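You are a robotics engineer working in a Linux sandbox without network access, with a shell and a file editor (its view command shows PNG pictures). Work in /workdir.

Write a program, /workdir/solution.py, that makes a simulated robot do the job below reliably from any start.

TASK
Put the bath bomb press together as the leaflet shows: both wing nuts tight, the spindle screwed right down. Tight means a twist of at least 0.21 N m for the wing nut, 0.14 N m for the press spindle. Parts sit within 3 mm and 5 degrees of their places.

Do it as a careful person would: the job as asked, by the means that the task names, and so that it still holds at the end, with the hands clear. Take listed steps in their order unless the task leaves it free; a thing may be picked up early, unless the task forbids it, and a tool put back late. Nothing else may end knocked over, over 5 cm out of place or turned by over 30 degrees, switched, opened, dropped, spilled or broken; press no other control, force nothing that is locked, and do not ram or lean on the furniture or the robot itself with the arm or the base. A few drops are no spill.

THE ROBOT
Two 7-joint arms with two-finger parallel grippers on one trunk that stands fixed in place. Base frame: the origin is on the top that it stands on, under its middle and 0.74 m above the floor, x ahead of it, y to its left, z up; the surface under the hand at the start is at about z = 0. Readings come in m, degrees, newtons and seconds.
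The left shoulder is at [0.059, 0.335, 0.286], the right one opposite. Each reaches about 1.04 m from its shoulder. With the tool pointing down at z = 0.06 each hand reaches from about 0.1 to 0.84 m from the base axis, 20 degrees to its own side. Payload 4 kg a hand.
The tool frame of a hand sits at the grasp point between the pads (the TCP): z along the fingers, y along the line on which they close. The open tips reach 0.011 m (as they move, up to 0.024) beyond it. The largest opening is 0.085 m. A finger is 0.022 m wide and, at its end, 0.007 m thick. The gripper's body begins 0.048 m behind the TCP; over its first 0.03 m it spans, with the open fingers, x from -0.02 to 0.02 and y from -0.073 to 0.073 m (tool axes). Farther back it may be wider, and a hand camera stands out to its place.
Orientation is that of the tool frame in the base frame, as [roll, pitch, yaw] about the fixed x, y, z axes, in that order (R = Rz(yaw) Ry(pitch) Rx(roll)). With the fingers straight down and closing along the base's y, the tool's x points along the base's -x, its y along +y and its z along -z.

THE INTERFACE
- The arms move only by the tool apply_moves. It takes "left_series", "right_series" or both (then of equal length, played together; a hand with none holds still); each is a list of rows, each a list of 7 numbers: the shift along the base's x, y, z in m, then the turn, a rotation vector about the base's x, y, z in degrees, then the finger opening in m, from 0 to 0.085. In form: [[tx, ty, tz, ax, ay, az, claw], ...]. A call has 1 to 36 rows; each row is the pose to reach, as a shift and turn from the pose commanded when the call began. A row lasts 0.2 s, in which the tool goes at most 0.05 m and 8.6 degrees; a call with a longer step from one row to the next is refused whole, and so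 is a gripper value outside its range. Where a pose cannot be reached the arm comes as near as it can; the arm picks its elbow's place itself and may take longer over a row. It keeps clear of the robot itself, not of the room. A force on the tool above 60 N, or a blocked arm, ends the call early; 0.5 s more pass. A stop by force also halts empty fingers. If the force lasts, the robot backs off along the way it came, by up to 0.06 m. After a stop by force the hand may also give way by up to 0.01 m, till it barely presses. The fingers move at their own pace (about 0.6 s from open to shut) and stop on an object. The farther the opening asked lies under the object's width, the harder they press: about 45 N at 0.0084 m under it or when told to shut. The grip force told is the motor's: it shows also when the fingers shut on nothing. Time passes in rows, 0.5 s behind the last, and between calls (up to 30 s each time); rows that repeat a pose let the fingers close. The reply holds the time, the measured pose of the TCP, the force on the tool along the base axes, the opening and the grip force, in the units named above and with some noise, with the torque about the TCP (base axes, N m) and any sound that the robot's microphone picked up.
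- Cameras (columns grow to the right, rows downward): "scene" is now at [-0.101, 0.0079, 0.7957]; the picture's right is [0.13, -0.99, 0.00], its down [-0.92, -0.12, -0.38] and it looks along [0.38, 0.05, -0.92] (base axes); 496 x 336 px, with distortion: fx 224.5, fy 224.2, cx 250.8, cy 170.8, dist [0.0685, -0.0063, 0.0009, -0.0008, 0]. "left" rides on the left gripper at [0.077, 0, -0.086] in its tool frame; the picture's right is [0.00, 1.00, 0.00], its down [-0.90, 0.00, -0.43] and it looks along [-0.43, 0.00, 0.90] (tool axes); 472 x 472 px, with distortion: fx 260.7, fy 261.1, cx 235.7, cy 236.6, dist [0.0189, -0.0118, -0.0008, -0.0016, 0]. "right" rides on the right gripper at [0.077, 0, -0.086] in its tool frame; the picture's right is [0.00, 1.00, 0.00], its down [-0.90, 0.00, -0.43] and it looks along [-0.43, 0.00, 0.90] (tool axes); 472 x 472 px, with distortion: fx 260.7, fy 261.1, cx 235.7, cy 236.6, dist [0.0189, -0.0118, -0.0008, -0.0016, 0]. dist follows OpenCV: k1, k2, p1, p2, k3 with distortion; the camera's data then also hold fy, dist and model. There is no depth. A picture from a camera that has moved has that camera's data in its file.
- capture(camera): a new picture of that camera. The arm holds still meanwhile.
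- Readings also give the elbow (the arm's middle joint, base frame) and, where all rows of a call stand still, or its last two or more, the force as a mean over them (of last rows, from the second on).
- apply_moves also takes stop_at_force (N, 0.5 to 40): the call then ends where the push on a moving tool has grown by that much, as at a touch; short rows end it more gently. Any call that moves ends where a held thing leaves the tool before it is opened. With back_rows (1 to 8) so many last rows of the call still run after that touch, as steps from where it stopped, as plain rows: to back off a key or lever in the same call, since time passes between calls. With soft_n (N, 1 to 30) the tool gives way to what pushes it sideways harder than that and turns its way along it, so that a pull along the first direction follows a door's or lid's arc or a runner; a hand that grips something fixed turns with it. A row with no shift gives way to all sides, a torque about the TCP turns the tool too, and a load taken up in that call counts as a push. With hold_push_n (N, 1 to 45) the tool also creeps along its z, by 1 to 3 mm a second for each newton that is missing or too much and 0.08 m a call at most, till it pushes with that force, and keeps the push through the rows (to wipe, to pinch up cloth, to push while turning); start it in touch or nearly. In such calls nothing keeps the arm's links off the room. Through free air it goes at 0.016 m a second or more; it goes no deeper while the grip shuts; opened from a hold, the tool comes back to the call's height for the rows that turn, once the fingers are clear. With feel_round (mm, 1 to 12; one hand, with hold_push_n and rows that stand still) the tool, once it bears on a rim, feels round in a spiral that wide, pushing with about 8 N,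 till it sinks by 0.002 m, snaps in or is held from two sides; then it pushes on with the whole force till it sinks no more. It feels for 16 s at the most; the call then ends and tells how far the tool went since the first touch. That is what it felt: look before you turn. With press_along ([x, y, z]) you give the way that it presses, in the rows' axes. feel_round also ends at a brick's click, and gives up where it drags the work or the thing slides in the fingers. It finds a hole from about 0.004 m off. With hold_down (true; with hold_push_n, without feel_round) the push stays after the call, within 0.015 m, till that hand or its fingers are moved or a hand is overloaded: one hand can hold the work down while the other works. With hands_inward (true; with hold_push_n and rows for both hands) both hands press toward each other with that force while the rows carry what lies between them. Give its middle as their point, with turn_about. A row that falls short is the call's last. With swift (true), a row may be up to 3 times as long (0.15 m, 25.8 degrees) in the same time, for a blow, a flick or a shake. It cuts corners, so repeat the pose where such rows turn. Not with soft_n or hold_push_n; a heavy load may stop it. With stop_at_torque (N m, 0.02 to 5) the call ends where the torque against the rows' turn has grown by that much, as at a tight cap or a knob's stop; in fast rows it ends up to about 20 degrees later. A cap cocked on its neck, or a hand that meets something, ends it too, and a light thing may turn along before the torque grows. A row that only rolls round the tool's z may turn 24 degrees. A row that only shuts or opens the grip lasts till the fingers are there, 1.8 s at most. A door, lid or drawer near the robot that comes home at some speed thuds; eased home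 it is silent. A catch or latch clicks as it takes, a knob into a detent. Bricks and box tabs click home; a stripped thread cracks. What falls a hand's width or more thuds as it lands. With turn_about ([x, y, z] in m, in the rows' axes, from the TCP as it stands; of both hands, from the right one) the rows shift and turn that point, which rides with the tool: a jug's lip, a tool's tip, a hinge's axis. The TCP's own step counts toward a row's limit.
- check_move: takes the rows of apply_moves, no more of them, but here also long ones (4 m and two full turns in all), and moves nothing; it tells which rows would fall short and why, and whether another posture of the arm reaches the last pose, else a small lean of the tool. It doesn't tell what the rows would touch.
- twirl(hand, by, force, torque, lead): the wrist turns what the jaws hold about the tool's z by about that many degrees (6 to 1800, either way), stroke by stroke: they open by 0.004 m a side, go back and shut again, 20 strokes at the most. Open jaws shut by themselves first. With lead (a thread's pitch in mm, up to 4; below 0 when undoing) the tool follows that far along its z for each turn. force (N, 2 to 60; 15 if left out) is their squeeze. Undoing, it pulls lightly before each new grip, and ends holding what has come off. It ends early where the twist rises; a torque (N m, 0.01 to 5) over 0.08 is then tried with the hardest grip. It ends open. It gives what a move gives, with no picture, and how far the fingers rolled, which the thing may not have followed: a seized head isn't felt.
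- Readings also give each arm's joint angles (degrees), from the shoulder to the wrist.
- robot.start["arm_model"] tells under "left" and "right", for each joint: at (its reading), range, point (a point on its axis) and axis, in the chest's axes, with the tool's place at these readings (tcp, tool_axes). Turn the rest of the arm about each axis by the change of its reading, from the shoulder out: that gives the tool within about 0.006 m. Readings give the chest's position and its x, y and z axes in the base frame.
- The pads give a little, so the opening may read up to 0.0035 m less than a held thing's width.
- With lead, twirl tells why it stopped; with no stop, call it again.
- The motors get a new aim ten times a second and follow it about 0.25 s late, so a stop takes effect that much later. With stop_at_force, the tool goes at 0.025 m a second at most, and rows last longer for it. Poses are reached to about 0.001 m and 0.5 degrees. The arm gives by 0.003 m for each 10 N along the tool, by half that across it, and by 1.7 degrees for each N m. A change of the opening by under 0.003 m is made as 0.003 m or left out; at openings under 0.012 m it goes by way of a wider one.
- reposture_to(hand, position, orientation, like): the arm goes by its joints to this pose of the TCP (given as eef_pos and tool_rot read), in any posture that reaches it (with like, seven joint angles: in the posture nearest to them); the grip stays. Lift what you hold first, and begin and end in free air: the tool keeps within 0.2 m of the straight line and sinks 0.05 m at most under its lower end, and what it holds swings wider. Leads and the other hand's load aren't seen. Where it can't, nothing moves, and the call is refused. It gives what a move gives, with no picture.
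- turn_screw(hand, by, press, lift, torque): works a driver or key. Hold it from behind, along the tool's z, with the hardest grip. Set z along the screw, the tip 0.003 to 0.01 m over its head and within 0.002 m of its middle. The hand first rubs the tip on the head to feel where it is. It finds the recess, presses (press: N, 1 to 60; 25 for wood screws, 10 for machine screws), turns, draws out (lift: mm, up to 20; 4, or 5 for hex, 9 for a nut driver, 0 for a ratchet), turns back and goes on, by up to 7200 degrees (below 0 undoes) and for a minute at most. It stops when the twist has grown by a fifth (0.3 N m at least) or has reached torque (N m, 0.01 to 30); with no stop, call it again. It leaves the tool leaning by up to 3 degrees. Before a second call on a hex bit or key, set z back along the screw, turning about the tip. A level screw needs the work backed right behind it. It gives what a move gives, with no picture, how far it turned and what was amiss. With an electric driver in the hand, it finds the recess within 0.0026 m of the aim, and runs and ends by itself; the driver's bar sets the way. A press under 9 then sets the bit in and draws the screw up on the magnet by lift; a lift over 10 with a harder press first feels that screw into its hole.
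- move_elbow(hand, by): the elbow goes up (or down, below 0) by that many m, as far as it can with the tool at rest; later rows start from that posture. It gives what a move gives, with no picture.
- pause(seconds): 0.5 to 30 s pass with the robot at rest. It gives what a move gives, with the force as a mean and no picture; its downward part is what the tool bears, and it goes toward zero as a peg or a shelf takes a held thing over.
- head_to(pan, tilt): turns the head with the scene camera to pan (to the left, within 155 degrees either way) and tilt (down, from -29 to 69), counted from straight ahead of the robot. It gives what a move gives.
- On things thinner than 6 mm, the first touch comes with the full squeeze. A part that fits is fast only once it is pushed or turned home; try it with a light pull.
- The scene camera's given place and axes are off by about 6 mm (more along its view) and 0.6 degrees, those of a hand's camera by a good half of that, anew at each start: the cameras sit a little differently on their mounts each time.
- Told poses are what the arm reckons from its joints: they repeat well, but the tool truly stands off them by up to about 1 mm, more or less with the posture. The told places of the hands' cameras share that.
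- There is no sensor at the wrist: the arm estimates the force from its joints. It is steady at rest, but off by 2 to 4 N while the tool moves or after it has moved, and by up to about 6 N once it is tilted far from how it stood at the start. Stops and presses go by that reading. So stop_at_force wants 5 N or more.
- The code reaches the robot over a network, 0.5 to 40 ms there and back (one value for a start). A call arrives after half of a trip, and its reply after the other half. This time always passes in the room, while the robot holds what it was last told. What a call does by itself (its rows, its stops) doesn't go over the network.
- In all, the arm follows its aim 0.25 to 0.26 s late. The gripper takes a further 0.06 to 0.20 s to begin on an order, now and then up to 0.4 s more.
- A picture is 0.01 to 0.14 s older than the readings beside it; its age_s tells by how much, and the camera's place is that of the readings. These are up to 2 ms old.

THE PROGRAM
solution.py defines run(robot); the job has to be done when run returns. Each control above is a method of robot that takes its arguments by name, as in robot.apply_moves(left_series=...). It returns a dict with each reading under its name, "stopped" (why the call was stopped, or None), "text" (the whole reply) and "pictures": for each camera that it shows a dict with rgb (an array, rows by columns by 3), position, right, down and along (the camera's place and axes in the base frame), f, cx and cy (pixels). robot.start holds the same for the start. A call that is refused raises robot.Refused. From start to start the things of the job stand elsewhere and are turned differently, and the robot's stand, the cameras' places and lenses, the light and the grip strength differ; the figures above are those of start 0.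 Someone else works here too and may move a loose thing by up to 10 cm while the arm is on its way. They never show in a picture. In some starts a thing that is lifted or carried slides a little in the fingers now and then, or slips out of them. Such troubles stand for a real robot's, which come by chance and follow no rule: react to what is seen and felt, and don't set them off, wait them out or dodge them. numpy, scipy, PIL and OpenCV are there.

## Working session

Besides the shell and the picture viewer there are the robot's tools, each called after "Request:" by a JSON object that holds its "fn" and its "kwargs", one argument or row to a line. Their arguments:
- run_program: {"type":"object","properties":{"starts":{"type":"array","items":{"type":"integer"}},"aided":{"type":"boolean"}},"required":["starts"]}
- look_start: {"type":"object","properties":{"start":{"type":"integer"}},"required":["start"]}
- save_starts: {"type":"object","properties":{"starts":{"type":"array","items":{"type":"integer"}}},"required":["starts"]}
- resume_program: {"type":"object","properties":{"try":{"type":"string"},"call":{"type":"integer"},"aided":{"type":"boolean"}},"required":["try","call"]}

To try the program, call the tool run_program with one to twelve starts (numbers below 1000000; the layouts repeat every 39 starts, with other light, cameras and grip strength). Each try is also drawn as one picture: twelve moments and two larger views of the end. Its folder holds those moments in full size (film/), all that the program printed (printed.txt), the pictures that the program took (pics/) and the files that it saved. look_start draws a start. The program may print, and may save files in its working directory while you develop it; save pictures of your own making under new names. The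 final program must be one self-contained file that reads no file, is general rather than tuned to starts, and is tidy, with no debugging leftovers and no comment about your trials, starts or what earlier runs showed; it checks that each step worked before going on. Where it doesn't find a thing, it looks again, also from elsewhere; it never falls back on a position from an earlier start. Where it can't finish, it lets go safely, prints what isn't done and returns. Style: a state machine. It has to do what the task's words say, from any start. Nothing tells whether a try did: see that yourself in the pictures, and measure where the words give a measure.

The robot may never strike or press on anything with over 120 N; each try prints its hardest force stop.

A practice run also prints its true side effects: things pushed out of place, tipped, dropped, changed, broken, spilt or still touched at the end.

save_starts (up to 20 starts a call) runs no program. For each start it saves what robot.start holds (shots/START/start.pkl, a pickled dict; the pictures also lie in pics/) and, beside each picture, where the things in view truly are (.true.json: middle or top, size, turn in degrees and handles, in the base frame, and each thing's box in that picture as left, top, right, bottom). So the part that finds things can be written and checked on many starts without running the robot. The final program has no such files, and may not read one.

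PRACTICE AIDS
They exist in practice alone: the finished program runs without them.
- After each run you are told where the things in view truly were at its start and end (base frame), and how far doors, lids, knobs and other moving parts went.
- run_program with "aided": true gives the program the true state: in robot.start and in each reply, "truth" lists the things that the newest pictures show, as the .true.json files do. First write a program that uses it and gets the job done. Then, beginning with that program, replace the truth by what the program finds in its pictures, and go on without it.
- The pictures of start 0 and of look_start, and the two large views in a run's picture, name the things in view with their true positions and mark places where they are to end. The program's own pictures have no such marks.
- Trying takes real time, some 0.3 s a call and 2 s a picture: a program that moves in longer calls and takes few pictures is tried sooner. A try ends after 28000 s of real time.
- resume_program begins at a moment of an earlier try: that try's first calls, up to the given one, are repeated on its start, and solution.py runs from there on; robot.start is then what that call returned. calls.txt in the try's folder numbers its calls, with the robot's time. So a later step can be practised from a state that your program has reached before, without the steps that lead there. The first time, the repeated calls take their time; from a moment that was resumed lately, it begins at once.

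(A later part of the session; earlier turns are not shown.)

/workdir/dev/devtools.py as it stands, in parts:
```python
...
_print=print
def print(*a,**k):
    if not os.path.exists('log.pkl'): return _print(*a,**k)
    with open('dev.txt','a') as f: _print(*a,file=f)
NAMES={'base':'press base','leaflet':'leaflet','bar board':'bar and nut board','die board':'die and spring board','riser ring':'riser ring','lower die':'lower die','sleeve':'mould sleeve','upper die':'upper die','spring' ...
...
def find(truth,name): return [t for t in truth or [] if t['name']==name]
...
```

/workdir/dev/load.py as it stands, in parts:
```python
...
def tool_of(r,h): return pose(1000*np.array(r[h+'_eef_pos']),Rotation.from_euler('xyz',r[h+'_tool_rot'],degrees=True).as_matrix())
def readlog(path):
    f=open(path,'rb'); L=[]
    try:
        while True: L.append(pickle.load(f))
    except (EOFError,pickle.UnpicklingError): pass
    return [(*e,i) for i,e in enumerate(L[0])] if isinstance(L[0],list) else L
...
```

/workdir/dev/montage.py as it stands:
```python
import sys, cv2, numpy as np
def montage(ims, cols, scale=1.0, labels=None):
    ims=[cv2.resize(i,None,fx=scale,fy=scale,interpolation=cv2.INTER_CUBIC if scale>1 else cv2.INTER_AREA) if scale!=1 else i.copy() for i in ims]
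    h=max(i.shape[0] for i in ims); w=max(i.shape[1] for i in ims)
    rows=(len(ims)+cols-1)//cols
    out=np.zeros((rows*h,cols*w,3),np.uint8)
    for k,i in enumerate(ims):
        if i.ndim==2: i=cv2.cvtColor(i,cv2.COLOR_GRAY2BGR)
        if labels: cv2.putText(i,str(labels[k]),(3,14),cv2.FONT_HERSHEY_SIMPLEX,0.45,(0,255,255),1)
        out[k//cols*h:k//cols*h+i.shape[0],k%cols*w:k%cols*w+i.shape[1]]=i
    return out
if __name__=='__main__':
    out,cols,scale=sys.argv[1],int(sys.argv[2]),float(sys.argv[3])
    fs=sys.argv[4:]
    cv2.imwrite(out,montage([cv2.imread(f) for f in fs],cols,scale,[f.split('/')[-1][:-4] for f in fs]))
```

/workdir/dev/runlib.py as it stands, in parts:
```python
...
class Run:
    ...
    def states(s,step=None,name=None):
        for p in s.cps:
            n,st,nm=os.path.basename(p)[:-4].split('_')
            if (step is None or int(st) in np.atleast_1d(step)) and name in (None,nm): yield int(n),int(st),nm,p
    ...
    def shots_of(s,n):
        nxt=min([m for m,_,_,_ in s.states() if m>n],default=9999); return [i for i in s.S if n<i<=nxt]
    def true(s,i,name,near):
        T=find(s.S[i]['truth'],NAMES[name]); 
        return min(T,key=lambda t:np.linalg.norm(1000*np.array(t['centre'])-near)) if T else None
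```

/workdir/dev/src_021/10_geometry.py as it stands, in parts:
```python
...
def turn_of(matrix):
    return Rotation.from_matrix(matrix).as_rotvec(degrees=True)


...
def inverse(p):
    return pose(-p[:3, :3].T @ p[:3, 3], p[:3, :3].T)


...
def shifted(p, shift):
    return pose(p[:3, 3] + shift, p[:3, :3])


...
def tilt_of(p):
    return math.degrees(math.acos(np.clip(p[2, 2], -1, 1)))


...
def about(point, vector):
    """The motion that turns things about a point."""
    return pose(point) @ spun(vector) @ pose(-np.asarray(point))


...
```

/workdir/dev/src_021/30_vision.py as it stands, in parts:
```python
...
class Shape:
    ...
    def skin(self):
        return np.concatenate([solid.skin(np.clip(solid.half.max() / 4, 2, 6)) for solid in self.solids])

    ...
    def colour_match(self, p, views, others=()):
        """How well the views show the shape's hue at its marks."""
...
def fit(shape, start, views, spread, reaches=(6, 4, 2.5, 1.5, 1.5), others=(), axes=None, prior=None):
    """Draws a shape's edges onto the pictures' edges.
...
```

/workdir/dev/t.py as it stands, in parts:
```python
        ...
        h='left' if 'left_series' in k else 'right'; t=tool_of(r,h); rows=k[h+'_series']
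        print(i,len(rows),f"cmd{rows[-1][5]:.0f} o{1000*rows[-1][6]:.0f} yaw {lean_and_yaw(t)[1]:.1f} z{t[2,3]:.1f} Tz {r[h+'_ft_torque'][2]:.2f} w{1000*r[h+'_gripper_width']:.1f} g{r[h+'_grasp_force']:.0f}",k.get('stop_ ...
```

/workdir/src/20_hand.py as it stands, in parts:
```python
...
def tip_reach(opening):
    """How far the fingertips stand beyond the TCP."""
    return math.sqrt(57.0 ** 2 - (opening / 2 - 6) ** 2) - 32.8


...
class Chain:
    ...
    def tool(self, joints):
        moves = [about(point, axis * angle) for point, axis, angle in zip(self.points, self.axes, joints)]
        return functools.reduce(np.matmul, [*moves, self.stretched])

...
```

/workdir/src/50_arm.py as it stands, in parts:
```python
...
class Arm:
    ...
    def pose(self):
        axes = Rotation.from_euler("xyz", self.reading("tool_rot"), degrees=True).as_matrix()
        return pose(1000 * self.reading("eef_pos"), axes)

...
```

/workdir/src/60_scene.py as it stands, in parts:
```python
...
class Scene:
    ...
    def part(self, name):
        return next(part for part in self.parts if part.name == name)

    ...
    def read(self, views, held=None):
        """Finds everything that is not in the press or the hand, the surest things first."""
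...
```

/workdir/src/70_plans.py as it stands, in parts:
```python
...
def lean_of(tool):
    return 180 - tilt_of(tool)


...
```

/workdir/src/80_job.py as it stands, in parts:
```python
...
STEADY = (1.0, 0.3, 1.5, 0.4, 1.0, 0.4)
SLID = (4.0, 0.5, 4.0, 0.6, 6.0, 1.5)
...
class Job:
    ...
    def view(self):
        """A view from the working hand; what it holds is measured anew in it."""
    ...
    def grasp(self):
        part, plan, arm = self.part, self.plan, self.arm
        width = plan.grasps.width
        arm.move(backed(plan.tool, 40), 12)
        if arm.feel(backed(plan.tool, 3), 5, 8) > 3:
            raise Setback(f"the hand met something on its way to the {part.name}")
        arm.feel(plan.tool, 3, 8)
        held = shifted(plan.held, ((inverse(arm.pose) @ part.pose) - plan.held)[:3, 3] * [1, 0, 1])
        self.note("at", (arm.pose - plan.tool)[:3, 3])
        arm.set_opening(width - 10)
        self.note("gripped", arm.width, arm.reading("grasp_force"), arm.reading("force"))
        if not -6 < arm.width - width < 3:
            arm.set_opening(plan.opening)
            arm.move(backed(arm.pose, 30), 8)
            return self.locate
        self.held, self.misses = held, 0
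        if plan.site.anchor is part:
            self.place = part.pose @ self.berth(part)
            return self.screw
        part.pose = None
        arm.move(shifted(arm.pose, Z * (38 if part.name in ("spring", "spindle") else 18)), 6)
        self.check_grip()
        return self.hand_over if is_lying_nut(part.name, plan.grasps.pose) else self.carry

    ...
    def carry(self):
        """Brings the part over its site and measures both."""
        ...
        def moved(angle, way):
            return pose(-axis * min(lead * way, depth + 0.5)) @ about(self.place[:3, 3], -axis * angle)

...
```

View /tmp/m.jpg

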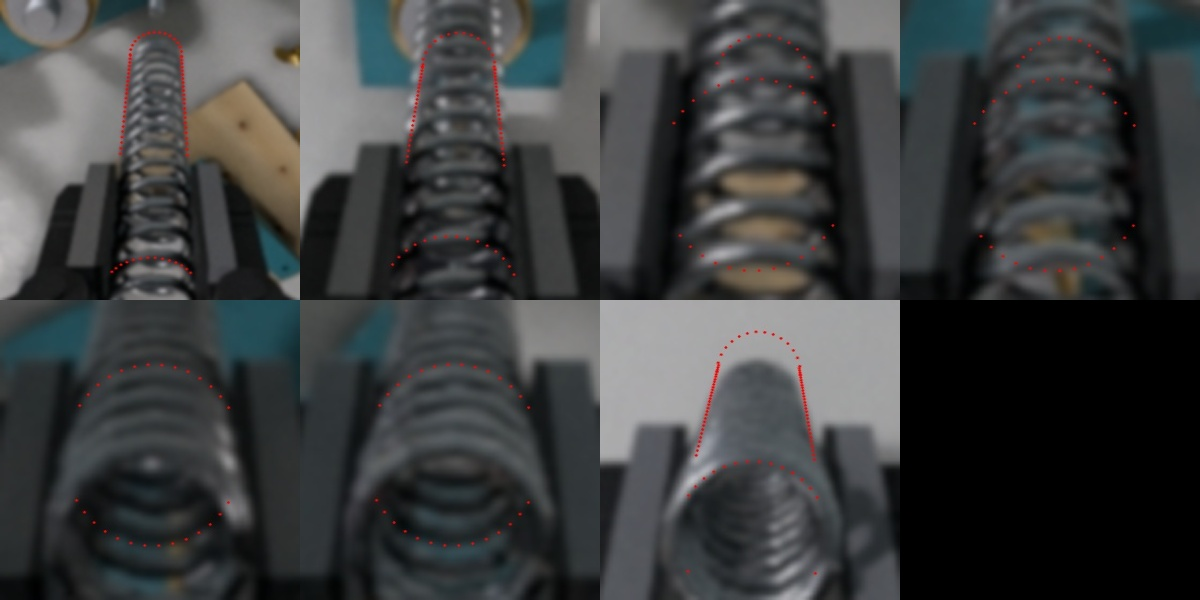

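```bash
cd /workdir; cat dev/runlib.py; ls runs; cat src/30_vision.py | sed -n '1,263p'
```

```text
# dev: views of a finished run, by call number, with the job's checkpoints
exec(open('/workdir/dev/load.py').read())
class Run:
    def __init__(s,name):
        s.d=f'/workdir/runs/{name}'; s.S={x['i']:x for x in shots(s.d+'/log.pkl')}
        s.cps=sorted(glob.glob(s.d+'/cp/*.pkl')); s.last=s.job(s.cps[-1])
    def job(s,path):
        name,st=load_checkpoint(path if '/' in path else s.d+'/cp/'+path); job=Job.__new__(Job); job.__dict__.update(st); return job
    def states(s,step=None,name=None):
        for p in s.cps:
            n,st,nm=os.path.basename(p)[:-4].split('_')
            if (step is None or int(st) in np.atleast_1d(step)) and name in (None,nm): yield int(n),int(st),nm,p
    def view(s,i):
        x=s.S[i]; return s.last.rig.arms[x['side']=='right'].view((x['pic'],x['tool'],x['width']))
    def shots_of(s,n):
        nxt=min([m for m,_,_,_ in s.states() if m>n],default=9999); return [i for i in s.S if n<i<=nxt]
    def true(s,i,name,near):
        T=find(s.S[i]['truth'],NAMES[name]); 
        return min(T,key=lambda t:np.linalg.norm(1000*np.array(t['centre'])-near)) if T else None
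002_start1
004_start0
005_start0
006_start0
007_start0
008_start1
008_start16
008_start2
008_start3
009_start0
009_start1
009_start2
009_start3
009_start5
009_start6
010_start12
010_start13
010_start14
010_start17
010_start18
010_start19
010_start21
010_start22
010_start26
010_start32
010_start33
010_start7
011_start0
011_start1
011_start16
012_start1
013_start1
014_start0
015_start0
015_start1
015_start16
015_start5
016_start16
017_start16
018_start16
019_start0
019_start12
019_start13
019_start17
019_start19
019_start2
019_start21
019_start3
019_start33
019_start5
019_start6
019_start7
020_start1
020_start16
020_start2
021_start1
021_start10
021_start16
021_start2
022_start2
023_start1
# ---------------------------------------------------------------- pictures and model fitting

def ramp(value, low, high):
    return np.clip((value - low) / (high - low), 0, 1)


def sample(image, pixels):
    """The image's values at the pixels, between pixel centres too."""
    flat = pixels.reshape(-1, 2).astype(np.float32)
    count = len(flat)
    flat = np.resize(flat, (count // 1024 + 1, 1024, 2))
    values = cv2.remap(image, flat, None, cv2.INTER_LINEAR, borderMode=cv2.BORDER_REPLICATE)
    return values.reshape(-1, *image.shape[2:])[:count].reshape(*pixels.shape[:-1], *image.shape[2:])


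def told_camera(picture):
    return pose(1000 * np.array(picture["position"]),
                np.array([picture["right"], picture["down"], picture["along"]]).T)


def white_of(picture):
    """The colour of the bare table, which fills most of the picture's middle."""
    height, width = picture["rgb"].shape[:2]
    pixels = picture["rgb"][height // 6:height * 5 // 6, width // 6:width * 5 // 6]
    pixels = pixels.reshape(-1, 3).astype(float) + 1
    pixels = pixels[pixels.sum(1) > np.median(pixels.sum(1))]
    tints = pixels / pixels.sum(1, keepdims=True)
    plain = np.abs(tints - np.median(tints, 0)).sum(1)
    return np.median(pixels[plain <= np.median(plain)], 0)


def hue_map(rgb, name):
    red, green, blue = cv2.split(cv2.GaussianBlur(rgb, (0, 0), 0.6))
    light = (red + green + blue) / 3
    warm = (red - blue) / (red + blue + 0.06)
    golden = (green - blue) / (green + blue + 0.05)
    grey = ramp(np.abs(warm), 0.24, 0.12)
    if name == "teal":
        return ramp((green + blue - 2 * red) / (green + blue + 2 * red + 0.12), 0.08, 0.2)
    if name == "yellow":
        return ramp(golden, 0.28, 0.4) * ramp(warm, 0.2, 0.3)
    if name == "brass":
        around = cv2.medianBlur((255 * np.clip(golden, 0.1, 0.24)).astype(np.uint8), 41) / np.float32(255)
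        return ramp(golden - around, 0.04, 0.14) * ramp(warm, 0.15, 0.25)
    if name == "wood":
        return ramp(warm, 0.10, 0.18) * ramp(golden, 0.42, 0.32)
    if name == "dark":
        return grey * ramp(light, 0.52, 0.38)
    if name == "wire":
        disc = cv2.getStructuringElement(cv2.MORPH_ELLIPSE, (7, 7))
        slope = np.hypot(*np.gradient(rgb.mean(-1))) / (cv2.GaussianBlur(light, (0, 0), 2) + 0.15)
        busy = cv2.morphologyEx(cv2.morphologyEx(slope, cv2.MORPH_CLOSE, disc), cv2.MORPH_OPEN, disc)
        return cv2.GaussianBlur(ramp(busy, 0.02, 0.07), (0, 0), 0.7) * ramp(np.abs(warm), 0.34, 0.22)
    return grey * ramp(light, 0.15, 0.3)


class View:
    """A white-balanced picture with its camera's pose and the solids that block it."""

    def __init__(self, picture, camera, white, blinds=()):
        self.camera, self.eye, self.blinds = camera, camera[:3, 3], list(blinds)
        self.focal = np.array([picture["f"], picture.get("fy", picture["f"])])
        self.centre = np.array([picture["cx"], picture["cy"]])
        self.lens = np.array(picture.get("dist", np.zeros(5)), float)
        self.hues = {}
        self.size = np.array(picture["rgb"].shape[1::-1])
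        self.rgb = cv2.GaussianBlur((picture["rgb"] / white).astype(np.float32), (0, 0), 0.6)

    def moved(self, motion):
        """The same view in another frame."""
        other = copy.copy(self)
        other.camera = motion @ self.camera
        other.eye, other.blinds = other.camera[:3, 3], [solid.at(motion) for solid in self.blinds]
        return other

    def project(self, points):
        local = (points - self.eye) @ self.camera[:3, :3]
        depth = np.maximum(local[..., 2], 1.0)
        u, v = (np.clip(local[..., k] / depth, -1.6, 1.6) for k in (0, 1))
        k1, k2, p1, p2 = self.lens[:4]
        square = u * u + v * v
        gain = 1 + square * (k1 + k2 * square)
        return np.stack([u * gain + 2 * p1 * u * v + p2 * (square + 2 * u * u),
                         v * gain + 2 * p2 * u * v + p1 * (square + 2 * v * v)], -1) * self.focal + self.centre

    def within(self, pixels, border=3):
        return ((pixels > border) & (pixels < self.size - 1 - border)).all(-1)

    def unblocked(self):
        """A mask of the pixels that the blinds leave free."""
        mask = np.ones(self.size[::-1], np.uint8)
        for solid in self.blinds:
            cv2.fillConvexPoly(mask, cv2.convexHull(self.project(solid.skin(15)).astype(np.int32)), 0)
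        return cv2.erode(mask, np.ones((7, 7)))

    def free(self, pixels):
        return self.within(pixels) & (sample(self.unblocked, pixels) > 0)

    def across(self, points, tangents):
        """The pixels of edge points and the picture's directions across the edges there."""
        pixels = self.project(points)
        along = unit(self.project(points + 0.2 * tangents) - pixels)
        return pixels, np.stack([along[..., 1], -along[..., 0]], -1)

    def hue(self, name):
        """How much each pixel looks like a kind of surface, from 0 to 1."""
        if name not in self.hues:
            self.hues[name] = hue_map(self.rgb, name)
        return self.hues[name]

    def edge_near(self, pixels, normals, reach, hue):
        """For each pixel the offset along its normal to the likeliest edge, and that edge's clarity."""
        offsets = np.arange(-reach - 2, reach + 2.01, 0.5)
        lines = pixels[:, None] + normals[:, None] * offsets[:, None]
        side = normals[:, None, ::-1] * [1, -1]
        profile = sum(sample(self.rgb, lines + k * side) for k in (-1, 0, 1)) / 3
        slope = np.linalg.norm(profile[:, 3:-1] - profile[:, 1:-3], axis=-1)
        clarity = slope[:, 2:-2] / (profile[:, 4:-4].mean(-1) + 0.25)
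        merit = np.sqrt(clarity) * np.exp(-0.5 * (offsets[4:-4] / reach) ** 2)
        if hue not in ("steel", "wood"):
            member = sample(self.hue(hue), lines)
            merit *= 0.4 + np.abs(member[:, 8:] - member[:, :-8])
        merit *= (slope[:, 2:-2] >= slope[:, 1:-3]) & (slope[:, 2:-2] > slope[:, 3:-1])
        rows, best = np.arange(len(pixels)), merit.argmax(1)
        a, b, c = (slope[rows, best + k] for k in (1, 2, 3))
        offset = offsets[best + 4] + np.clip(0.25 * (a - c) / np.minimum(a - 2 * b + c, -1e-6), -0.5, 0.5)
        return offset, np.where(merit[rows, best] > 0, ramp(clarity[rows, best], 0.04, 0.14), 0)


# An edge sample is a row of seven: point, tangent and a radius. With a radius, the point
# lies on a cylinder's axis and stands for its outline on one side, as a camera sees it.

def stroke(corners, spacing=4.0):
    rows = []
    for a, b in itertools.pairwise(np.asarray(corners, float)):
        count = max(1, round(np.linalg.norm(b - a) / spacing))
        rows += [[*(a + (b - a) * (k + 0.5) / count), *unit(b - a), 0] for k in range(count)]
    return np.array(rows)


def rim(radius, z, x=0.0, y=0.0, spacing=3.0):
    points = circle(radius, z, max(14, round(6.3 * radius / spacing)))
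    return np.c_[points + [x, y, 0], cross(Z, points) / radius, np.zeros(len(points))]


def flanks(radius, low, high, x=0.0, y=0.0, spacing=3.0):
    axis = stroke([(x, y, low), (x, y, high)], spacing)[:, :6]
    return np.concatenate([np.c_[axis, np.full(len(axis), side * radius)] for side in (-1, 1)])


def oblong(half_x, half_y, z, x=0.0, y=0.0, spacing=5.0):
    signs = [(-1, -1), (1, -1), (1, 1), (-1, 1), (-1, -1)]
    return stroke([(x + a * half_x, y + b * half_y, z) for a, b in signs], spacing)


class Shape:
    """A thing's solids, the edges that show in a picture, its colour and points that have it."""

    def __init__(self, solids, edges, hue=None, marks=()):
        self.solids, self.edges = solids, np.concatenate(edges)
        self.hue, self.marks = hue, np.array(marks, float)

    def at(self, p):
        return [solid.at(p) for solid in self.solids]

    def skin(self):
        return np.concatenate([solid.skin(np.clip(solid.half.max() / 4, 2, 6)) for solid in self.solids])

    def middle(self):
        bounds = np.array([solid.bounds for solid in self.solids])
        return (bounds[:, :3].min(0) + bounds[:, 3:].max(0)) / 2

    def radius(self):
        return np.linalg.norm(self.skin - self.middle, axis=1).max()

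    def plan(self, p, most=60):
        """Points and tangents of the level edges that show from above."""
        points, tangents = carry(p, self.edges[:, :3]), self.edges[:, 3:6] @ p[:3, :3].T
        points += self.edges[:, 6:] * unit(cross(tangents, Z))
        seen = np.abs(tangents[:, 2]) < 0.6
        for solid in self.at(p):
            seen[seen] = solid.distance(points[seen] + 3 * Z) > 0.3
        keep = np.unique(np.linspace(0, seen.sum() - 1, most).astype(int))
        return points[seen][keep], tangents[seen][keep]

    def colour_match(self, p, views, others=()):
        """How well the views show the shape's hue at its marks."""
        marks, values = carry(p, self.marks), [np.zeros(1)]
        for view in views:
            seen = view.free(view.project(marks))
            for solid in others:
                seen[seen] = ~solid.hides(marks[seen], view.eye)
            values.append(sample(view.hue(self.hue), view.project(marks))[seen])
        return float(np.concatenate(values).mean())

    def outline(self, p, view, others=()):
        """Points and tangents of the edges that the view shows of the shape at pose p."""
        points, tangents = carry(p, self.edges[:, :3]), self.edges[:, 3:6] @ p[:3, :3].T
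        radius = self.edges[:, 6:]
        toward = view.eye - points
        toward -= tangents * (toward * tangents).sum(1, keepdims=True)
        lean = np.abs(radius) / np.maximum(np.linalg.norm(toward, axis=1, keepdims=True), 1e-6)
        points = points + np.abs(radius) * np.minimum(lean, 1) * unit(toward)
        points += radius * np.sqrt(np.maximum(1 - lean ** 2, 0)) * cross(tangents, unit(toward))
        seen = (lean[:, 0] < 0.7) & view.within(view.project(points))
        seen &= np.linalg.norm(cross(tangents, unit(view.eye - points)), axis=1) > 0.2
        for solids, slack in ((self.at(p), 0.35), (view.blinds, -1.0), (others, 0.35)):
            for solid in solids:
                seen[seen] = ~solid.hides(points[seen], view.eye, slack)
        return points[seen], tangents[seen]


class Fit(typing.NamedTuple):
    pose: np.ndarray
    support: float
    count: int


def pixel_rates(view, points, normals, centre):
    """How the points' pixels move along the normals with a shift and a turn about the centre."""
    pixels = view.project(points)
    shift = np.stack([((view.project(points + 0.1 * axis) - pixels) * normals).sum(1) / 0.1
                      for axis in (X, Y, Z)], 1)
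    return np.c_[shift, np.radians(cross(points - centre, shift))]


def fit(shape, start, views, spread, reaches=(6, 4, 2.5, 1.5, 1.5), others=(), axes=None, prior=None):
    """Draws a shape's edges onto the pictures' edges.

    spread tells how far the pose may stray from the prior: three shifts and three turns,
    along the given axes. The fit's support is the share of the edges that were found.
    """
    prior = start if prior is None else prior
    frame = np.kron(np.eye(2), np.eye(3) if axes is None else axes)
    stiffness = frame @ np.diag(1 / np.square(spread)) @ frame.T
    p, support, count = start, 0.0, 0
    for reach in reaches:
        rates, offsets, clarity = [], [], []
        for view in views:
            points, tangents = shape.outline(p, view, others)
            if len(points):
                pixels, normals = view.across(points, tangents)
                offset, clear = view.edge_near(pixels, normals, reach, shape.hue)
                rates.append(pixel_rates(view, points, normals, p[:3, 3]))
                offsets.append(offset)
                clarity.append(clear)
        if not rates:
            return Fit(p, 0.0, 0)
        rates, offsets, clarity = map(np.concatenate, (rates, offsets, clarity))
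        strayed = np.r_[p[:3, 3] - prior[:3, 3], turn_of(p[:3, :3] @ prior[:3, :3].T)]
        change = np.zeros(6)
        for scale in (reach, reach / 2, reach / 3, reach / 3):
            weights = clarity / (1 + ((offsets - rates @ change) / scale) ** 2) / scale ** 2 / 4
            change = np.linalg.solve(rates.T @ (weights[:, None] * rates) + stiffness,
                                     rates.T @ (weights * offsets) - stiffness @ strayed)
        p = pose(p[:3, 3] + change[:3], turn(change[3:]) @ p[:3, :3])
        support = float(np.mean(clarity * np.exp(-0.5 * ((offsets - rates @ change) / 0.6) ** 2)))
        count = len(offsets)
    return Fit(p, support, count)
```

```bash
cd /workdir; cat > dev/heldset.py <<'E'
exec(open('/workdir/dev/runlib.py').read())
def cases(name):
    r=Run(name); first=None
    for n,st,nm,p in r.states():
        if nm=='grasp': first=None
        if nm not in('carry','hand'): continue
        job=r.job(p)
        if job.held is None: continue
        if first is None: first=job.held
        for i in r.shots_of(n):
            x=r.S[i]; t=r.true(i,job.part.name,carry(x['tool']@first,job.part.shape.middle))
            yield r,job,i,first,(None if t is None else carry(inverse(x['tool']),1000*np.array(t['centre']))),t
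E
sed -i "s/n,st,nm=os.path.basename(p)\[:-4\].split('_')/n,st,nm=os.path.basename(p)[:-4].split('_')[:3]/" dev/runlib.py
cat > /tmp/a.py <<'E'
exec(open('/workdir/dev/heldset.py').read())
for name in sorted(os.listdir('/workdir/runs')):
    if name<'019' or name>'023': continue
    try:
        o='';k=0
        for r,job,i,first,c,t in cases(name):
            k+=1
            if c is None: o+=f' {i}:none'; continue
            d=c-carry(first,job.part.shape.middle)
            if np.linalg.norm(d)>2.2: o+=f' {i}{job.part.name[:4]}{d.round(0).astype(int).tolist()}t{t["tilt"]}/{tilt_of(r.S[i]["tool"]@first):.0f}'.replace(', ',',')
        _print(name,k,o[:600])
    except Exception as e: _print(name,'ERR',repr(e)[:80])
E
python3 /tmp/a.py
```

```text
019_start0 4  53wing[0,0,2]t28/28 81wing[1,1,2]t28/28
019_start12 0 
019_start13 6  155wing[-155,-69,75]t102/112 158wing[73,-158,78]t102/112
019_start17 2  106spin[0,0,-3]t1/0 111spin[0,0,-4]t0/1
019_start19 6  147spin[-2,1,1]t90/90 215spin[-4,-5,0]t11/0 218spin[-4,-3,1]t13/7
019_start2 4  132wing[117,54,75]t0/90 135wing[104,62,85]t116/90
019_start21 0 
019_start3 4  149wing[-3,0,1]t28/28
019_start33 3  282wing[-119,17,74]t90/112 285wing[-13,-122,76]t90/113
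019_start5 1 
019_start6 0 
019_start7 3 
020_start1 20  55rise[1,0,-2]t0/0 186spri[4,1,-2]t5/0 189spri[5,0,-2]t5/1 223spri[0,-1,-2]t1/0 226spri[0,0,-3]t21/20 293cros[1,0,-3]t0/0 297cros[1,0,-2]t0/0
020_start16 18  87lowe[1,-1,-3]t1/0 90lowe[1,0,-3]t1/1 185spri[5,-1,-3]t19/1 188spri[6,0,-4]t20/0
020_start2 20  261spri[10,0,-6]t4/12 264spri[9,0,-5]t24/32
021_start1 33  229spri[0,1,-6]t0/0 232spri[0,0,-6]t1/1 242spri[-2,0,-8]t10/17 245spri[-1,0,-7]t31/38 253spri[-5,0,-8]t13/38 256spri[-5,1,-8]t22/46 266spri[-8,0,-9]t14/46
021_start10 28  767spin[0,0,3]t1/0
021_start16 27 
021_start2 25  189spri[0,0,-8]t0/0 192spri[1,0,-7]t0/0 225spri[0,0,-7]t0/0 228spri[0,0,-7]t0/0 295cros[0,0,3]t0/0 299cros[0,0,3]t1/0
022_start2 12  530wing[-4,5,-7]t0/90 553wing[0,0,3]t1/1 556wing[0,0,3]t1/0 643spin[1,-1,-2]t0/0
```

```bash
cd /workdir; grep -h -E '^    held' runs/02[0-2]*/dev.txt | awk '{print $2}' | sort -n | awk '{a[NR]=$1} END{print a[1],a[int(NR*.05)],a[int(NR*.25)],a[int(NR*.5)],a[NR],NR}'; grep -E -B3 'SOUND|left the tool|slid' runs/0[12]*/dev.txt | grep -E 'SOUND|stop' | cut -c1-170 | head -30
```

```text
0.31 0.45 0.53 0.62 0.89 183
runs/015_start0/dev.txt:    stop 245 stopped in row 14 (left hand): the held thing left the tool; the commanded pose is now the measured one
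runs/015_start5/dev.txt:    stop 215 stopped in row 8 (left hand): the held thing left the tool; the commanded pose is now the measured one
runs/019_start2/dev.txt:    stop 75 stopped in row 5 (left hand): the held thing left the tool; the commanded pose is now the measured one
runs/019_start7/dev.txt:    stop 47 stopped in row 1 (right hand): the held thing left the tool; the commanded pose is now the measured one
runs/020_start1/dev.txt:    stop 589 stopped in row 3 (left hand): the held thing left the tool; the commanded pose is now the measured one
runs/020_start16/dev.txt:    stop 529 stopped in row 10 (left hand): the held thing left the tool; the commanded pose is now the measured one
runs/020_start16/dev.txt:    stop 614 stopped in row 9 (left hand): the held thing left the tool; the commanded pose is now the measured one
runs/020_start16/dev.txt:    stop 666 stopped in row 9 (left hand): the held thing left the tool; the commanded pose is now the measured one
runs/020_start2/dev.txt:    stop 153 stopped in row 6 (left hand): the held thing left the tool; the commanded pose is now the measured one
runs/020_start2/dev.txt:    stop 271 stopped in row 4 (left hand): the held thing left the tool; the commanded pose is now the measured one
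runs/020_start2/dev.txt:    stop 508 stopped in row 9 (right hand): the held thing left the tool; the commanded pose is now the measured one
runs/020_start2/dev.txt:    stop 561 stopped in row 10 (left hand): the held thing left the tool; the commanded pose is now the measured one
runs/020_start2/dev.txt:    stop 619 stopped in row 8 (left hand): the held thing left the tool; the commanded pose is now the measured one
runs/020_start2/dev.txt:    stop 717 stopped in row 10 (left hand): the held thing left the tool; the commanded pose is now the measured one
runs/021_start1/dev.txt:    stop 667 stopped in row 1 (right hand): the held thing left the tool; the commanded pose is now the measured one
runs/021_start2/dev.txt:    stop 473 stopped in row 3 (right hand): the held thing left the tool; the commanded pose is now the measured one
runs/021_start2/dev.txt:    stop 571 stopped in row 6 (left hand): the held thing left the tool; the commanded pose is now the measured one
runs/022_start2/dev.txt:    stop 460 stopped in row 5 (left hand): the held thing left the tool; the commanded pose is now the measured one
```

```bash
cd /workdir; cat > dev/h1.py <<'E'
exec(open('/workdir/dev/heldset.py').read())
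rng=np.random.default_rng(1); out=[]
for name in sys.argv[2:]:
    for r,job,i,first,c,t in cases(name):
        if c is None: continue
        x=r.S[i]; sh=job.part.shape; tool=x['tool']; v=[r.view(i).moved(inverse(tool))]
        d=c-carry(first,sh.middle)
        if np.linalg.norm(d)>12 or abs(t['tilt']-tilt_of(tool@first))>2.5 or np.linalg.norm(d[:2])>3 or x['width']>30 and job.part.name=='wing nut': continue
        ref=fit(sh,shifted(first,d*[1,0,1]),v,STEADY,(3,2,1.5,1.5))
        down,pads=-tool[2,:3]*[1,0,1],Z*(tip_reach(x['width'])-8)
        for k in range(4):
            slide,swing=[(rng.normal()*.7,0),(rng.uniform(2,10),0),(0,rng.choice([-1,1])*rng.uniform(4,16)),(rng.uniform(1,7),rng.normal()*6)][k]
            prior=about(pads,-Y*swing)@shifted(ref.pose,-down*slide)
            F=[fit(sh,prior,v,STEADY,(4,3,2,1.5,1.5))]+[fit(sh,shifted(about(pads,Y*sw)@prior,down*sl),v,SLID,(6,4,2.5,1.5)) for sl in (0,4,8,13) for sw in (0,9,-9,20,-20)]
            rows=[]
            for f in F:
                e=carry(f.pose,sh.skin[::7])-carry(ref.pose,sh.skin[::7]) if job.part.kind.period else carry(f.pose,[Z*0,sh.middle*2])-carry(ref.pose,[Z*0,sh.middle*2])
                dep=inverse(prior)@f.pose
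                rows.append((f.support,f.count,sh.colour_match(f.pose,v),np.abs(e[:,:2]).max(),np.abs(e[:,2]).max(),np.linalg.norm(carry(f.pose@inverse(prior),pads)-pads),abs(turn_of((f.pose@inverse(prior))[:3,:3])[1])))
            out.append((name,i,job.part.name,k,ref.support,np.array(rows)))
pickle.dump(out,open(sys.argv[1],'wb'))
E
(python3 dev/h1.py /tmp/h_a.pkl 020_start1 020_start16 020_start2 022_start2 021_start10 & python3 dev/h1.py /tmp/h_b.pkl 021_start1 021_start16 021_start2 019_start13 019_start19 019_start17; wait) 2>&1 | tail -5
cat > dev/h2.py <<'E'
import pickle,numpy as np,collections
D=pickle.load(open('/tmp/h_a.pkl','rb'))+pickle.load(open('/tmp/h_b.pkl','rb'))
def ev(label,rule):
    bad=collections.defaultdict(lambda:[0,0,0,0,0])
    for n,i,nm,k,s,R in D:
        j=rule(R); bad[nm][4]+=k==0; bad[nm][k]+=int(R[j,3]>1.6 or R[j,4]>2.5)
    print(label.ljust(22),np.sum(list(bad.values()),0),' '.join(f'{n[:5]}{"/".join(map(str,b))}' for n,b in bad.items()))
def mk(ratio,pw,col=0,pen=0,floor=0):
    def rule(R):
        s=(R[:,0]-floor)*(R[:,1]/R[:,1].max())**pw*R[:,2]**col/(1+pen*((R[:,5]/10)**2+(R[:,6]/15)**2)); j=1+s[1:].argmax()
        return j if s[j]>ratio*s[0]+.03 else 0
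    return rule
if __name__=='__main__':
  ev('oracle',lambda R:np.argmin(np.maximum(R[:,3]/1.6,R[:,4]/2.5)))
  for a in [(1.35,0),(1.35,.5),(1.2,.5),(1.2,1),(1.1,.5),(1.1,1),(1.0,1),(1.1,.5,.5),(1.1,.5,0,.1),(1.1,1,0,.1),(1.0,.5,0,.15),(1.0,1,0,.15),(1.1,.5,0,.1,.15)]: ev(str(a),mk(*a))
E
python3 dev/h2.py
```

```text
oracle                 [  0  16  30  25 168] riser0/0/0/0/15 lower0/0/0/0/14 sleev0/0/0/0/14 upper0/0/4/1/14 sprin0/6/12/11/28 plate0/2/4/3/14 cross0/0/0/0/14 wing 0/0/1/0/32 spind0/8/9/10/23
(1.35, 0)              [  1  63  77  64 168] riser0/0/0/0/15 lower0/0/0/0/14 sleev0/2/1/0/14 upper0/7/8/2/14 sprin0/24/19/21/28 plate0/7/8/9/14 cross0/0/2/2/14 wing 0/8/22/13/32 spind1/15/17/17/23
(1.35, 0.5)            [  1  58  78  65 168] riser0/0/0/0/15 lower0/0/0/0/14 sleev0/1/1/0/14 upper0/5/6/2/14 sprin0/24/23/22/28 plate0/7/7/9/14 cross0/0/2/2/14 wing 0/8/23/12/32 spind1/13/16/18/23
(1.2, 0.5)             [  5  58  70  61 168] riser0/0/0/0/15 lower0/0/0/0/14 sleev0/0/1/0/14 upper1/5/5/2/14 sprin1/25/23/22/28 plate0/6/7/9/14 cross0/0/1/1/14 wing 1/8/17/10/32 spind2/14/16/17/23
(1.2, 1)               [  5  58  75  62 168] riser0/0/0/0/15 lower0/0/0/0/14 sleev0/0/1/0/14 upper1/5/5/2/14 sprin2/23/25/22/28 plate0/7/9/10/14 cross0/0/1/1/14 wing 1/7/17/9/32 spind1/16/17/18/23
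(1.1, 0.5)             [  9  52  64  59 168] riser0/0/0/0/15 lower0/0/0/0/14 sleev0/0/1/0/14 upper1/4/5/3/14 sprin3/21/23/20/28 plate0/6/6/9/14 cross0/0/0/0/14 wing 2/8/14/11/32 spind3/13/15/16/23
(1.1, 1)               [ 12  57  69  61 168] riser0/0/0/0/15 lower0/0/0/0/14 sleev0/0/1/0/14 upper1/4/5/3/14 sprin6/22/25/20/28 plate0/7/9/10/14 cross0/0/0/0/14 wing 1/7/12/10/32 spind4/17/17/18/23
(1.0, 1)               [ 42  59  66  62 168] riser0/0/0/0/15 lower0/0/0/0/14 sleev0/0/1/0/14 upper3/5/5/4/14 sprin17/20/25/20/28 plate6/7/9/10/14 cross0/0/0/0/14 wing 5/9/10/10/32 spind11/18/16/18/23
(1.1, 0.5, 0.5)        [  7  48  63  59 168] riser0/0/0/0/15 lower0/0/0/0/14 sleev0/0/1/0/14 upper1/4/5/3/14 sprin3/19/23/20/28 plate0/6/6/9/14 cross0/0/0/0/14 wing 0/6/13/11/32 spind3/13/15/16/23
(1.1, 0.5, 0, 0.1)     [  7  50  61  53 168] riser0/0/0/0/15 lower0/0/0/0/14 sleev0/0/1/0/14 upper1/4/5/2/14 sprin2/20/17/17/28 plate0/7/6/9/14 cross0/1/0/1/14 wing 1/5/15/8/32 spind3/13/17/16/23
(1.1, 1, 0, 0.1)       [  9  52  68  56 168] riser0/0/0/0/15 lower0/0/0/0/14 sleev0/0/1/0/14 upper1/4/5/2/14 sprin3/19/20/17/28 plate0/7/9/10/14 cross0/1/0/1/14 wing 1/4/16/8/32 spind4/17/17/18/23
(1.0, 0.5, 0, 0.15)    [ 20  44  56  46 168] riser0/0/0/0/15 lower0/0/0/0/14 sleev0/0/1/0/14 upper2/3/5/3/14 sprin4/14/17/13/28 plate4/7/6/8/14 cross0/1/0/0/14 wing 3/4/11/7/32 spind7/15/16/15/23
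(1.0, 1, 0, 0.15)      [ 25  46  64  52 168] riser0/0/0/0/15 lower0/0/0/0/14 sleev0/0/1/0/14 upper2/3/5/3/14 sprin8/13/19/13/28 plate5/7/9/11/14 cross0/1/0/0/14 wing 2/4/13/7/32 spind8/18/17/18/23
(1.1, 0.5, 0, 0.1, 0.15) [  9  49  56  52 168] riser0/0/0/0/15 lower0/0/0/0/14 sleev0/0/1/0/14 upper1/4/5/3/14 sprin2/19/17/17/28 plate0/7/6/9/14 cross0/1/0/0/14 wing 2/5/13/8/32 spind4/13/14/15/23
```

```bash
cd /workdir; for x in "015_start0 245" "015_start5 215" "020_start2 153" "020_start2 271" "019_start2 75" "019_start7 47"; do set -- $x; echo "== $x"; grep -B4 -A1 "stop $2 " runs/$1/dev.txt | cut -c1-130; done; ls runs/021_start2 | head -20; cat runs/021_start2/printed.txt | head
```

```text
== 015_start0 245
    seen 0.50 moved [0.13 0.18 0.01] turned [ 0.01 -0.    0.  ] | vs truth [ 1.11 -1.2  -4.75] tilt 1.1/0
[237 t=309 cpu=38] 5 grasp spring
    gripped 19.7 36.5 [0.  0.4 0.8]
[243 t=318 cpu=38] 5 carry spring
    stop 245 stopped in row 14 (left hand): the held thing left the tool; the commanded pose is now the measured one
    SETBACK the spring is not in the fingers
== 015_start5 215
    seen 0.44 moved [-0.29 -0.16 -0.05] turned [ 0.01 -0.01  0.  ] | vs truth [ 0.75 -0.52 -3.52] tilt 1.6/0
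[209 t=272 cpu=41] 4 grasp spring
    gripped 19.6 27.3 [-1.1 -0.6  0. ]
[213 t=278 cpu=41] 4 carry spring
    stop 215 stopped in row 8 (left hand): the held thing left the tool; the commanded pose is now the measured one
    SETBACK the left arm did not arrive
== 020_start2 153
[146 t=199 cpu=39] 3 grasp upper die
    at [ 0.61 -0.49  0.63]
    gripped 17.5 18.1 [ 0.5 -0.7  6.7]
[151 t=205 cpu=39] 3 carry upper die
    stop 153 stopped in row 6 (left hand): the held thing left the tool; the commanded pose is now the measured one
    SETBACK the left arm did not arrive
== 020_start2 271
    held 0.72 moved [-14.28   0.78   4.79] turned [  0.42 -20.07   0.94]
    held 0.71 moved [ 0.01 -0.02  0.04] turned [-0.01 -0.   -0.01]
    base 0.61 moved [0.05 0.33 0.17] turned [0.07 0.08 0.2 ]
[264 t=391 cpu=75] 4 insert spring
    stop 271 stopped in row 4 (left hand): the held thing left the tool; the commanded pose is now the measured one
    inserted 5.19 [-0.6  -0.49] [ 0.8 -1.1  3.6]
== 019_start2 75
[68 t=127 cpu=33] 9 grasp wing nut
    floor 2.54 [ 0.22 -0.55 -2.53]
    gripped 33.6 18.9 [0.1 0.1 7.3]
[73 t=135 cpu=33] 9 carry wing nut
    stop 75 stopped in row 5 (left hand): the held thing left the tool; the commanded pose is now the measured one
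    SETBACK the left arm did not arrive
== 019_start7 47
    plan right cost 27.1 w 33 lean 8 yaw -6 press False
[40 t=72 cpu=27] 8 approach wing nut
    seen 0.46 moved [ 0.39 -0.07 -0.02] turned [ 0.   -0.    0.03] | vs truth [ 0.24  0.   -0.7 ] tilt 90.0/90
[43 t=74 cpu=27] 8 grasp wing nut
    stop 47 stopped in row 1 (right hand): the held thing left the tool; the commanded pose is now the measured one
    gripped 18.5 1.6 [-0.1 -1.7  3. ]
calls.txt
cp
dev.txt
film
film.png
fits
log.pkl
pics
printed.txt
solution.py
```

```bash
cd /workdir; cat dev/tr.py; cat dev/load.py
```

```text
# tr.py RUN lo hi NAME : truth of a thing per call (changes only), with the moving hand's z/yaw/Tz
exec(open('/workdir/dev/load.py').read())
run,lo,hi,name=sys.argv[1],int(sys.argv[2]),int(sys.argv[3]),sys.argv[4]; last=None; c=0
for n,k,r,i in readlog(f'runs/{run}/log.pkl'):
    if lo<=i<=hi and isinstance(r,dict) and r.get('truth') and n=='apply_moves':
        T=[(*t['centre'],t['yaw'],t['tilt']) for t in find(r['truth'],NAMES[name])]
        h='left' if 'left_series' in k else 'right'; t=tool_of(r,h)
        if T!=last and c<40: c+=1; print(i,T,f"| {h[0]} {t[:3,3].round(1)} yaw {lean_and_yaw(t)[1]:.0f} w{1000*r[h+'_gripper_width']:.1f} Tz {r[h+'_ft_torque'][2]:.2f} Fz {r[h+'_force'][2]}")
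        last=T
import glob,sys,pickle,time
sys.path.insert(0,'/workdir/dev')
from montage import montage
for _f in sorted(glob.glob('/workdir/src/*.py')): exec(compile(open(_f).read(),_f,'exec'),globals())
np.set_printoptions(precision=2,suppress=True,linewidth=200)
import fingers as FG
from scipy.optimize import least_squares
A_=np.arcsin(0.43)
MOUNT0=pose([77,0,-86.5],np.array([[0,1,0],[-np.cos(A_),0,-np.sin(A_)],[-np.sin(A_),0,np.cos(A_)]]).T)
def tool_of(r,h): return pose(1000*np.array(r[h+'_eef_pos']),Rotation.from_euler('xyz',r[h+'_tool_rot'],degrees=True).as_matrix())
def readlog(path):
    f=open(path,'rb'); L=[]
    try:
        while True: L.append(pickle.load(f))
    except (EOFError,pickle.UnpicklingError): pass
    return [(*e,i) for i,e in enumerate(L[0])] if isinstance(L[0],list) else L
def shots(path):
    out=[]
    for n,k,r,i in readlog(path):
        if isinstance(r,dict) and 'left_eef_pos' in r: last=r
        if n=='capture':
            h=k['camera']; out.append(dict(i=i,side=h,pic=r['pictures'][h],tool=tool_of(last,h) if h!='scene' else None,read=last,tag=r.get('tag'),truth=r.get('truth'),width=1000*last.get(h+'_gripper_width',0)))
    return out
def tpose(t): 
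    R=turn(Z*t['yaw']); return pose(1000*np.array(t['centre'])-Z*500*t['size'][2],R)
def draw(view,items,crop=None,S=3,others=(),gain=170):
    im=np.clip(view.rgb[:,:,::-1]*gain,0,255).astype(np.uint8)
    pts=[view.project(sh.outline(p,view,others)[0]) for sh,p in items]
    x0=y0=0
    if crop:
        a=np.concatenate(pts) if sum(map(len,pts)) else view.project(items[0][1][:3,3])[None]
        c=(a.min(0)+a.max(0))/2; x0,y0=np.clip(c-crop/2,0,view.size-crop).astype(int); im=im[y0:y0+crop,x0:x0+crop]
    im=cv2.resize(im,None,fx=S,fy=S,interpolation=cv2.INTER_CUBIC)
    for k,q in enumerate(pts):
        for u in q: cv2.circle(im,tuple(np.round(((u-[x0,y0]+.5)*S-.5)*8).astype(int)),7,[(0,0,255),(0,255,0),(255,0,255),(255,0,0)][k%4],-1,cv2.LINE_AA,3)
    return im
def hand_view(pic,tool,mount,width=85,white=None):
    return View(pic,tool@mount,white_of(pic) if white is None else white,[s.at(tool) for s in finger_solids(width)+BODY_SOLIDS[:2]])
def old_views(names,side,run='005_start0'):
    ds=[pickle.load(open(f'/workdir/runs/{run}/{n}.pkl','rb')) for n in names]
    m,g=true_mount([d['pic'] for d in ds],MOUNT0)
    w=np.median([white_of(d['pic']) for d in ds],0)
    return [hand_view(d['pic'],told_camera(d['pic'])@inverse(MOUNT0),m,85,w) for d in ds],ds[0]['truth']
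def pfit(make,par,P,views,free,spread,reaches=(4,3,2,1.5,1.5),others=(),mountfree=False):
    """fit pose + named shape parameters"""
    par=dict(par); P0=P.copy(); par0=dict(par)
    for reach in reaches:
        J=[];O=[];C=[]
        for v in views:
            sh=make(**par); 
            def allp(sh,P):
                pts,tg=carry(P,sh.edges[:,:3]),sh.edges[:,3:6]@P[:3,:3].T; r=sh.edges[:,6:]
                tw=v.eye-pts; tw-=tg*(tw*tg).sum(1,keepdims=True); ln=np.abs(r)/np.maximum(np.linalg.norm(tw,axis=1,keepdims=True),1e-6)
                pts=pts+np.abs(r)*np.minimum(ln,1)*unit(tw); pts+=r*np.sqrt(np.maximum(1-ln**2,0))*np.cross(tg,unit(tw)); return pts,tg
            pts,tg=allp(sh,P); vis=sh.outline(P,v,others)[0]
            if not len(vis): continue
            m=np.array([(np.abs(vis-q).sum(1)<1e-6).any() for q in pts])
            px,n=v.across(pts[m],tg[m]); off,cl=v.edge_near(px,n,reach,sh.hue)
            cols=[pixel_rates(v,pts[m],n,P[:3,3])]
            for k in free:
                s2=make(**{**par,k:par[k]+.01})
                if len(s2.edges)!=len(sh.edges): s2=make(**{**par,k:par[k]-.01}); d=-.01
                else: d=.01
                cols.append((((v.project(allp(s2,P)[0][m])-px)*n).sum(1)/d)[:,None])
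            J.append(np.hstack(cols));O.append(off);C.append(cl)
        J,O,C=map(np.concatenate,(J,O,C)); K=np.diag(1/np.r_[spread,[2]*len(free)]**2); ch=np.zeros(J.shape[1])
        st=np.r_[P[:3,3]-P0[:3,3],turn_of(P[:3,:3]@P0[:3,:3].T),[par[k]-par0[k] for k in free]]
        for sc in (reach,reach/2,reach/3,reach/3):
            w=C/(1+((O-J@ch)/sc)**2)/sc**2/4
            ch=np.linalg.solve(J.T@(w[:,None]*J)+K,J.T@(w*O)-K@st)
        P=pose(P[:3,3]+ch[:3],turn(ch[3:6])@P[:3,:3])
        for k,c in zip(free,ch[6:]): par[k]+=c
    print({k:round(float(par[k]),2) for k in free},P[:3,3],round(yaw_of(P),1),round(tilt_of(P),1),'sup',np.mean(C*np.exp(-.5*((O-J@ch)/.6)**2)).round(2),len(O))
    return P,par
import json
def sv(k,run='008'):
    S=shots(f'/workdir/runs/{run}_start{k}/log.pkl'); V=[]
    for h in('left','right'):
        ss=[s for s in S if s['side']==h][:3 if run=='008' else 4]
        m,g=true_mount([s['pic'] for s in ss],MOUNT0); w=np.median([white_of(s['pic']) for s in ss],0)
        V+=[hand_view(s['pic'],s['tool'],m,85,w) for s in ss]
    T={}
    for s in S:
        for t in s['truth'] or []:
            if not any(np.allclose(t['centre'],u['centre'],atol=.003) for u in T.get(t['name'],[])): T.setdefault(t['name'],[]).append(t)
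    return V,T
def ortho(V,c,ax,ay,hx,hy,S,grid=10):
    u,w=np.meshgrid(np.arange(-hx,hx,1/S),np.arange(hy,-hy,-1/S)); P=c+u[...,None]*ax+w[...,None]*ay
    acc=0;n=1e-6
    for v in V:
        px=v.project(P); ok=v.within(px)&(px[...,1]<285); acc=acc+sample(v.rgb,px)*ok[...,None]; n=n+ok[...,None]
    im=np.clip((acc/n)[:,:,::-1]*190,0,255).astype(np.uint8).copy()
    for a in np.arange(-hx//grid*grid,hx+1,grid):
        for b in np.arange(-hy//grid*grid,hy+1,grid):
            cv2.circle(im,(int((a+hx)*S),int((hy-b)*S)),2 if a%50==0 and b%50==0 else 1,(0,0,255) if a%50==0 and b%50==0 else (255,0,0),-1)
    return im
def d(a): return np.array([np.cos(np.radians(a)),np.sin(np.radians(a)),0])

exec(compile(open('/workdir/dev/devtools.py').read(),'/workdir/dev/devtools.py','exec'),globals())
```

```bash
cd /workdir; cat > dev/slides.py <<'E'
# true movement of a held part in the hand while it is carried
exec(open('/workdir/dev/runlib.py').read())
for name in sys.argv[1:]:
    d=f'/workdir/runs/{name}'; st=[]
    if not os.path.exists(d+'/dev.txt'): continue
    for l in open(d+'/dev.txt'):
        m=__import__('re').match(r'\[(\d+) t=\S+ \S+\] \d+ (\w+) (.*)',l)
        if m: st.append((int(m[1]),m[2],m[3].strip()))
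    last=None;o='';k=0
    for n,kw,r,i in readlog(d+'/log.pkl'):
        s=[x for x in st if x[0]<i]
        if not s or s[-1][1] not in('grasp','carry','hand_over'): last=None; continue
        if n!='apply_moves' or not isinstance(r,dict) or not r.get('truth'): continue
        h='left' if 'left_series' in kw else 'right'; t=tool_of(r,h)
        if r[h+'_grasp_force']<8 or r[h+'_gripper_width']<.002:
            if 'left the tool' in (r['stopped'] or ''): o+=f' {i}OUT'
            continue
        T=find(r['truth'],NAMES[s[-1][2]])
        if not T: continue
        u=min(T,key=lambda u:np.linalg.norm(1000*np.array(u['centre'])-t[:3,3])); c=carry(inverse(t),1000*np.array(u['centre'])); k+=1
        if last is not None and last[2]==h and np.linalg.norm(c-last[0])>2.2: o+=f" {i}{s[-1][2][:4]}{(c-last[0]).round().astype(int).tolist()}t{last[1]}>{u['tilt']}/{lean_of(t)-last[3]:.0f}".replace(', ',',')
        if 'left the tool' in (r['stopped'] or ''): o+=f' {i}OUT'
        last=c,u['tilt'],h,lean_of(t)
    _print(name,k,o[:500])
E
python3 dev/slides.py $(ls runs | grep -E '^0(1[1-9]|2[0-2])') 2>&1 | awk 'NF>2'
```

```text
011_start0 12  139slee[0,0,3]t0>0/0
015_start0 25  245OUT
015_start5 22  213spri[-1,1,8]t0>0/0 215OUT
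019_start19 16  217spin[0,2,1]t11>13/7
019_start2 8  75OUT
019_start7 7  47OUT
020_start1 45  589OUT
020_start16 41  184spri[7,-1,-2]t8>19/1
020_start2 45  153OUT
021_start2 58  294cros[1,-1,2]t0>0/-0 571OUT
022_start2 42  460OUT 552wing[0,0,4]t1>1/0
```

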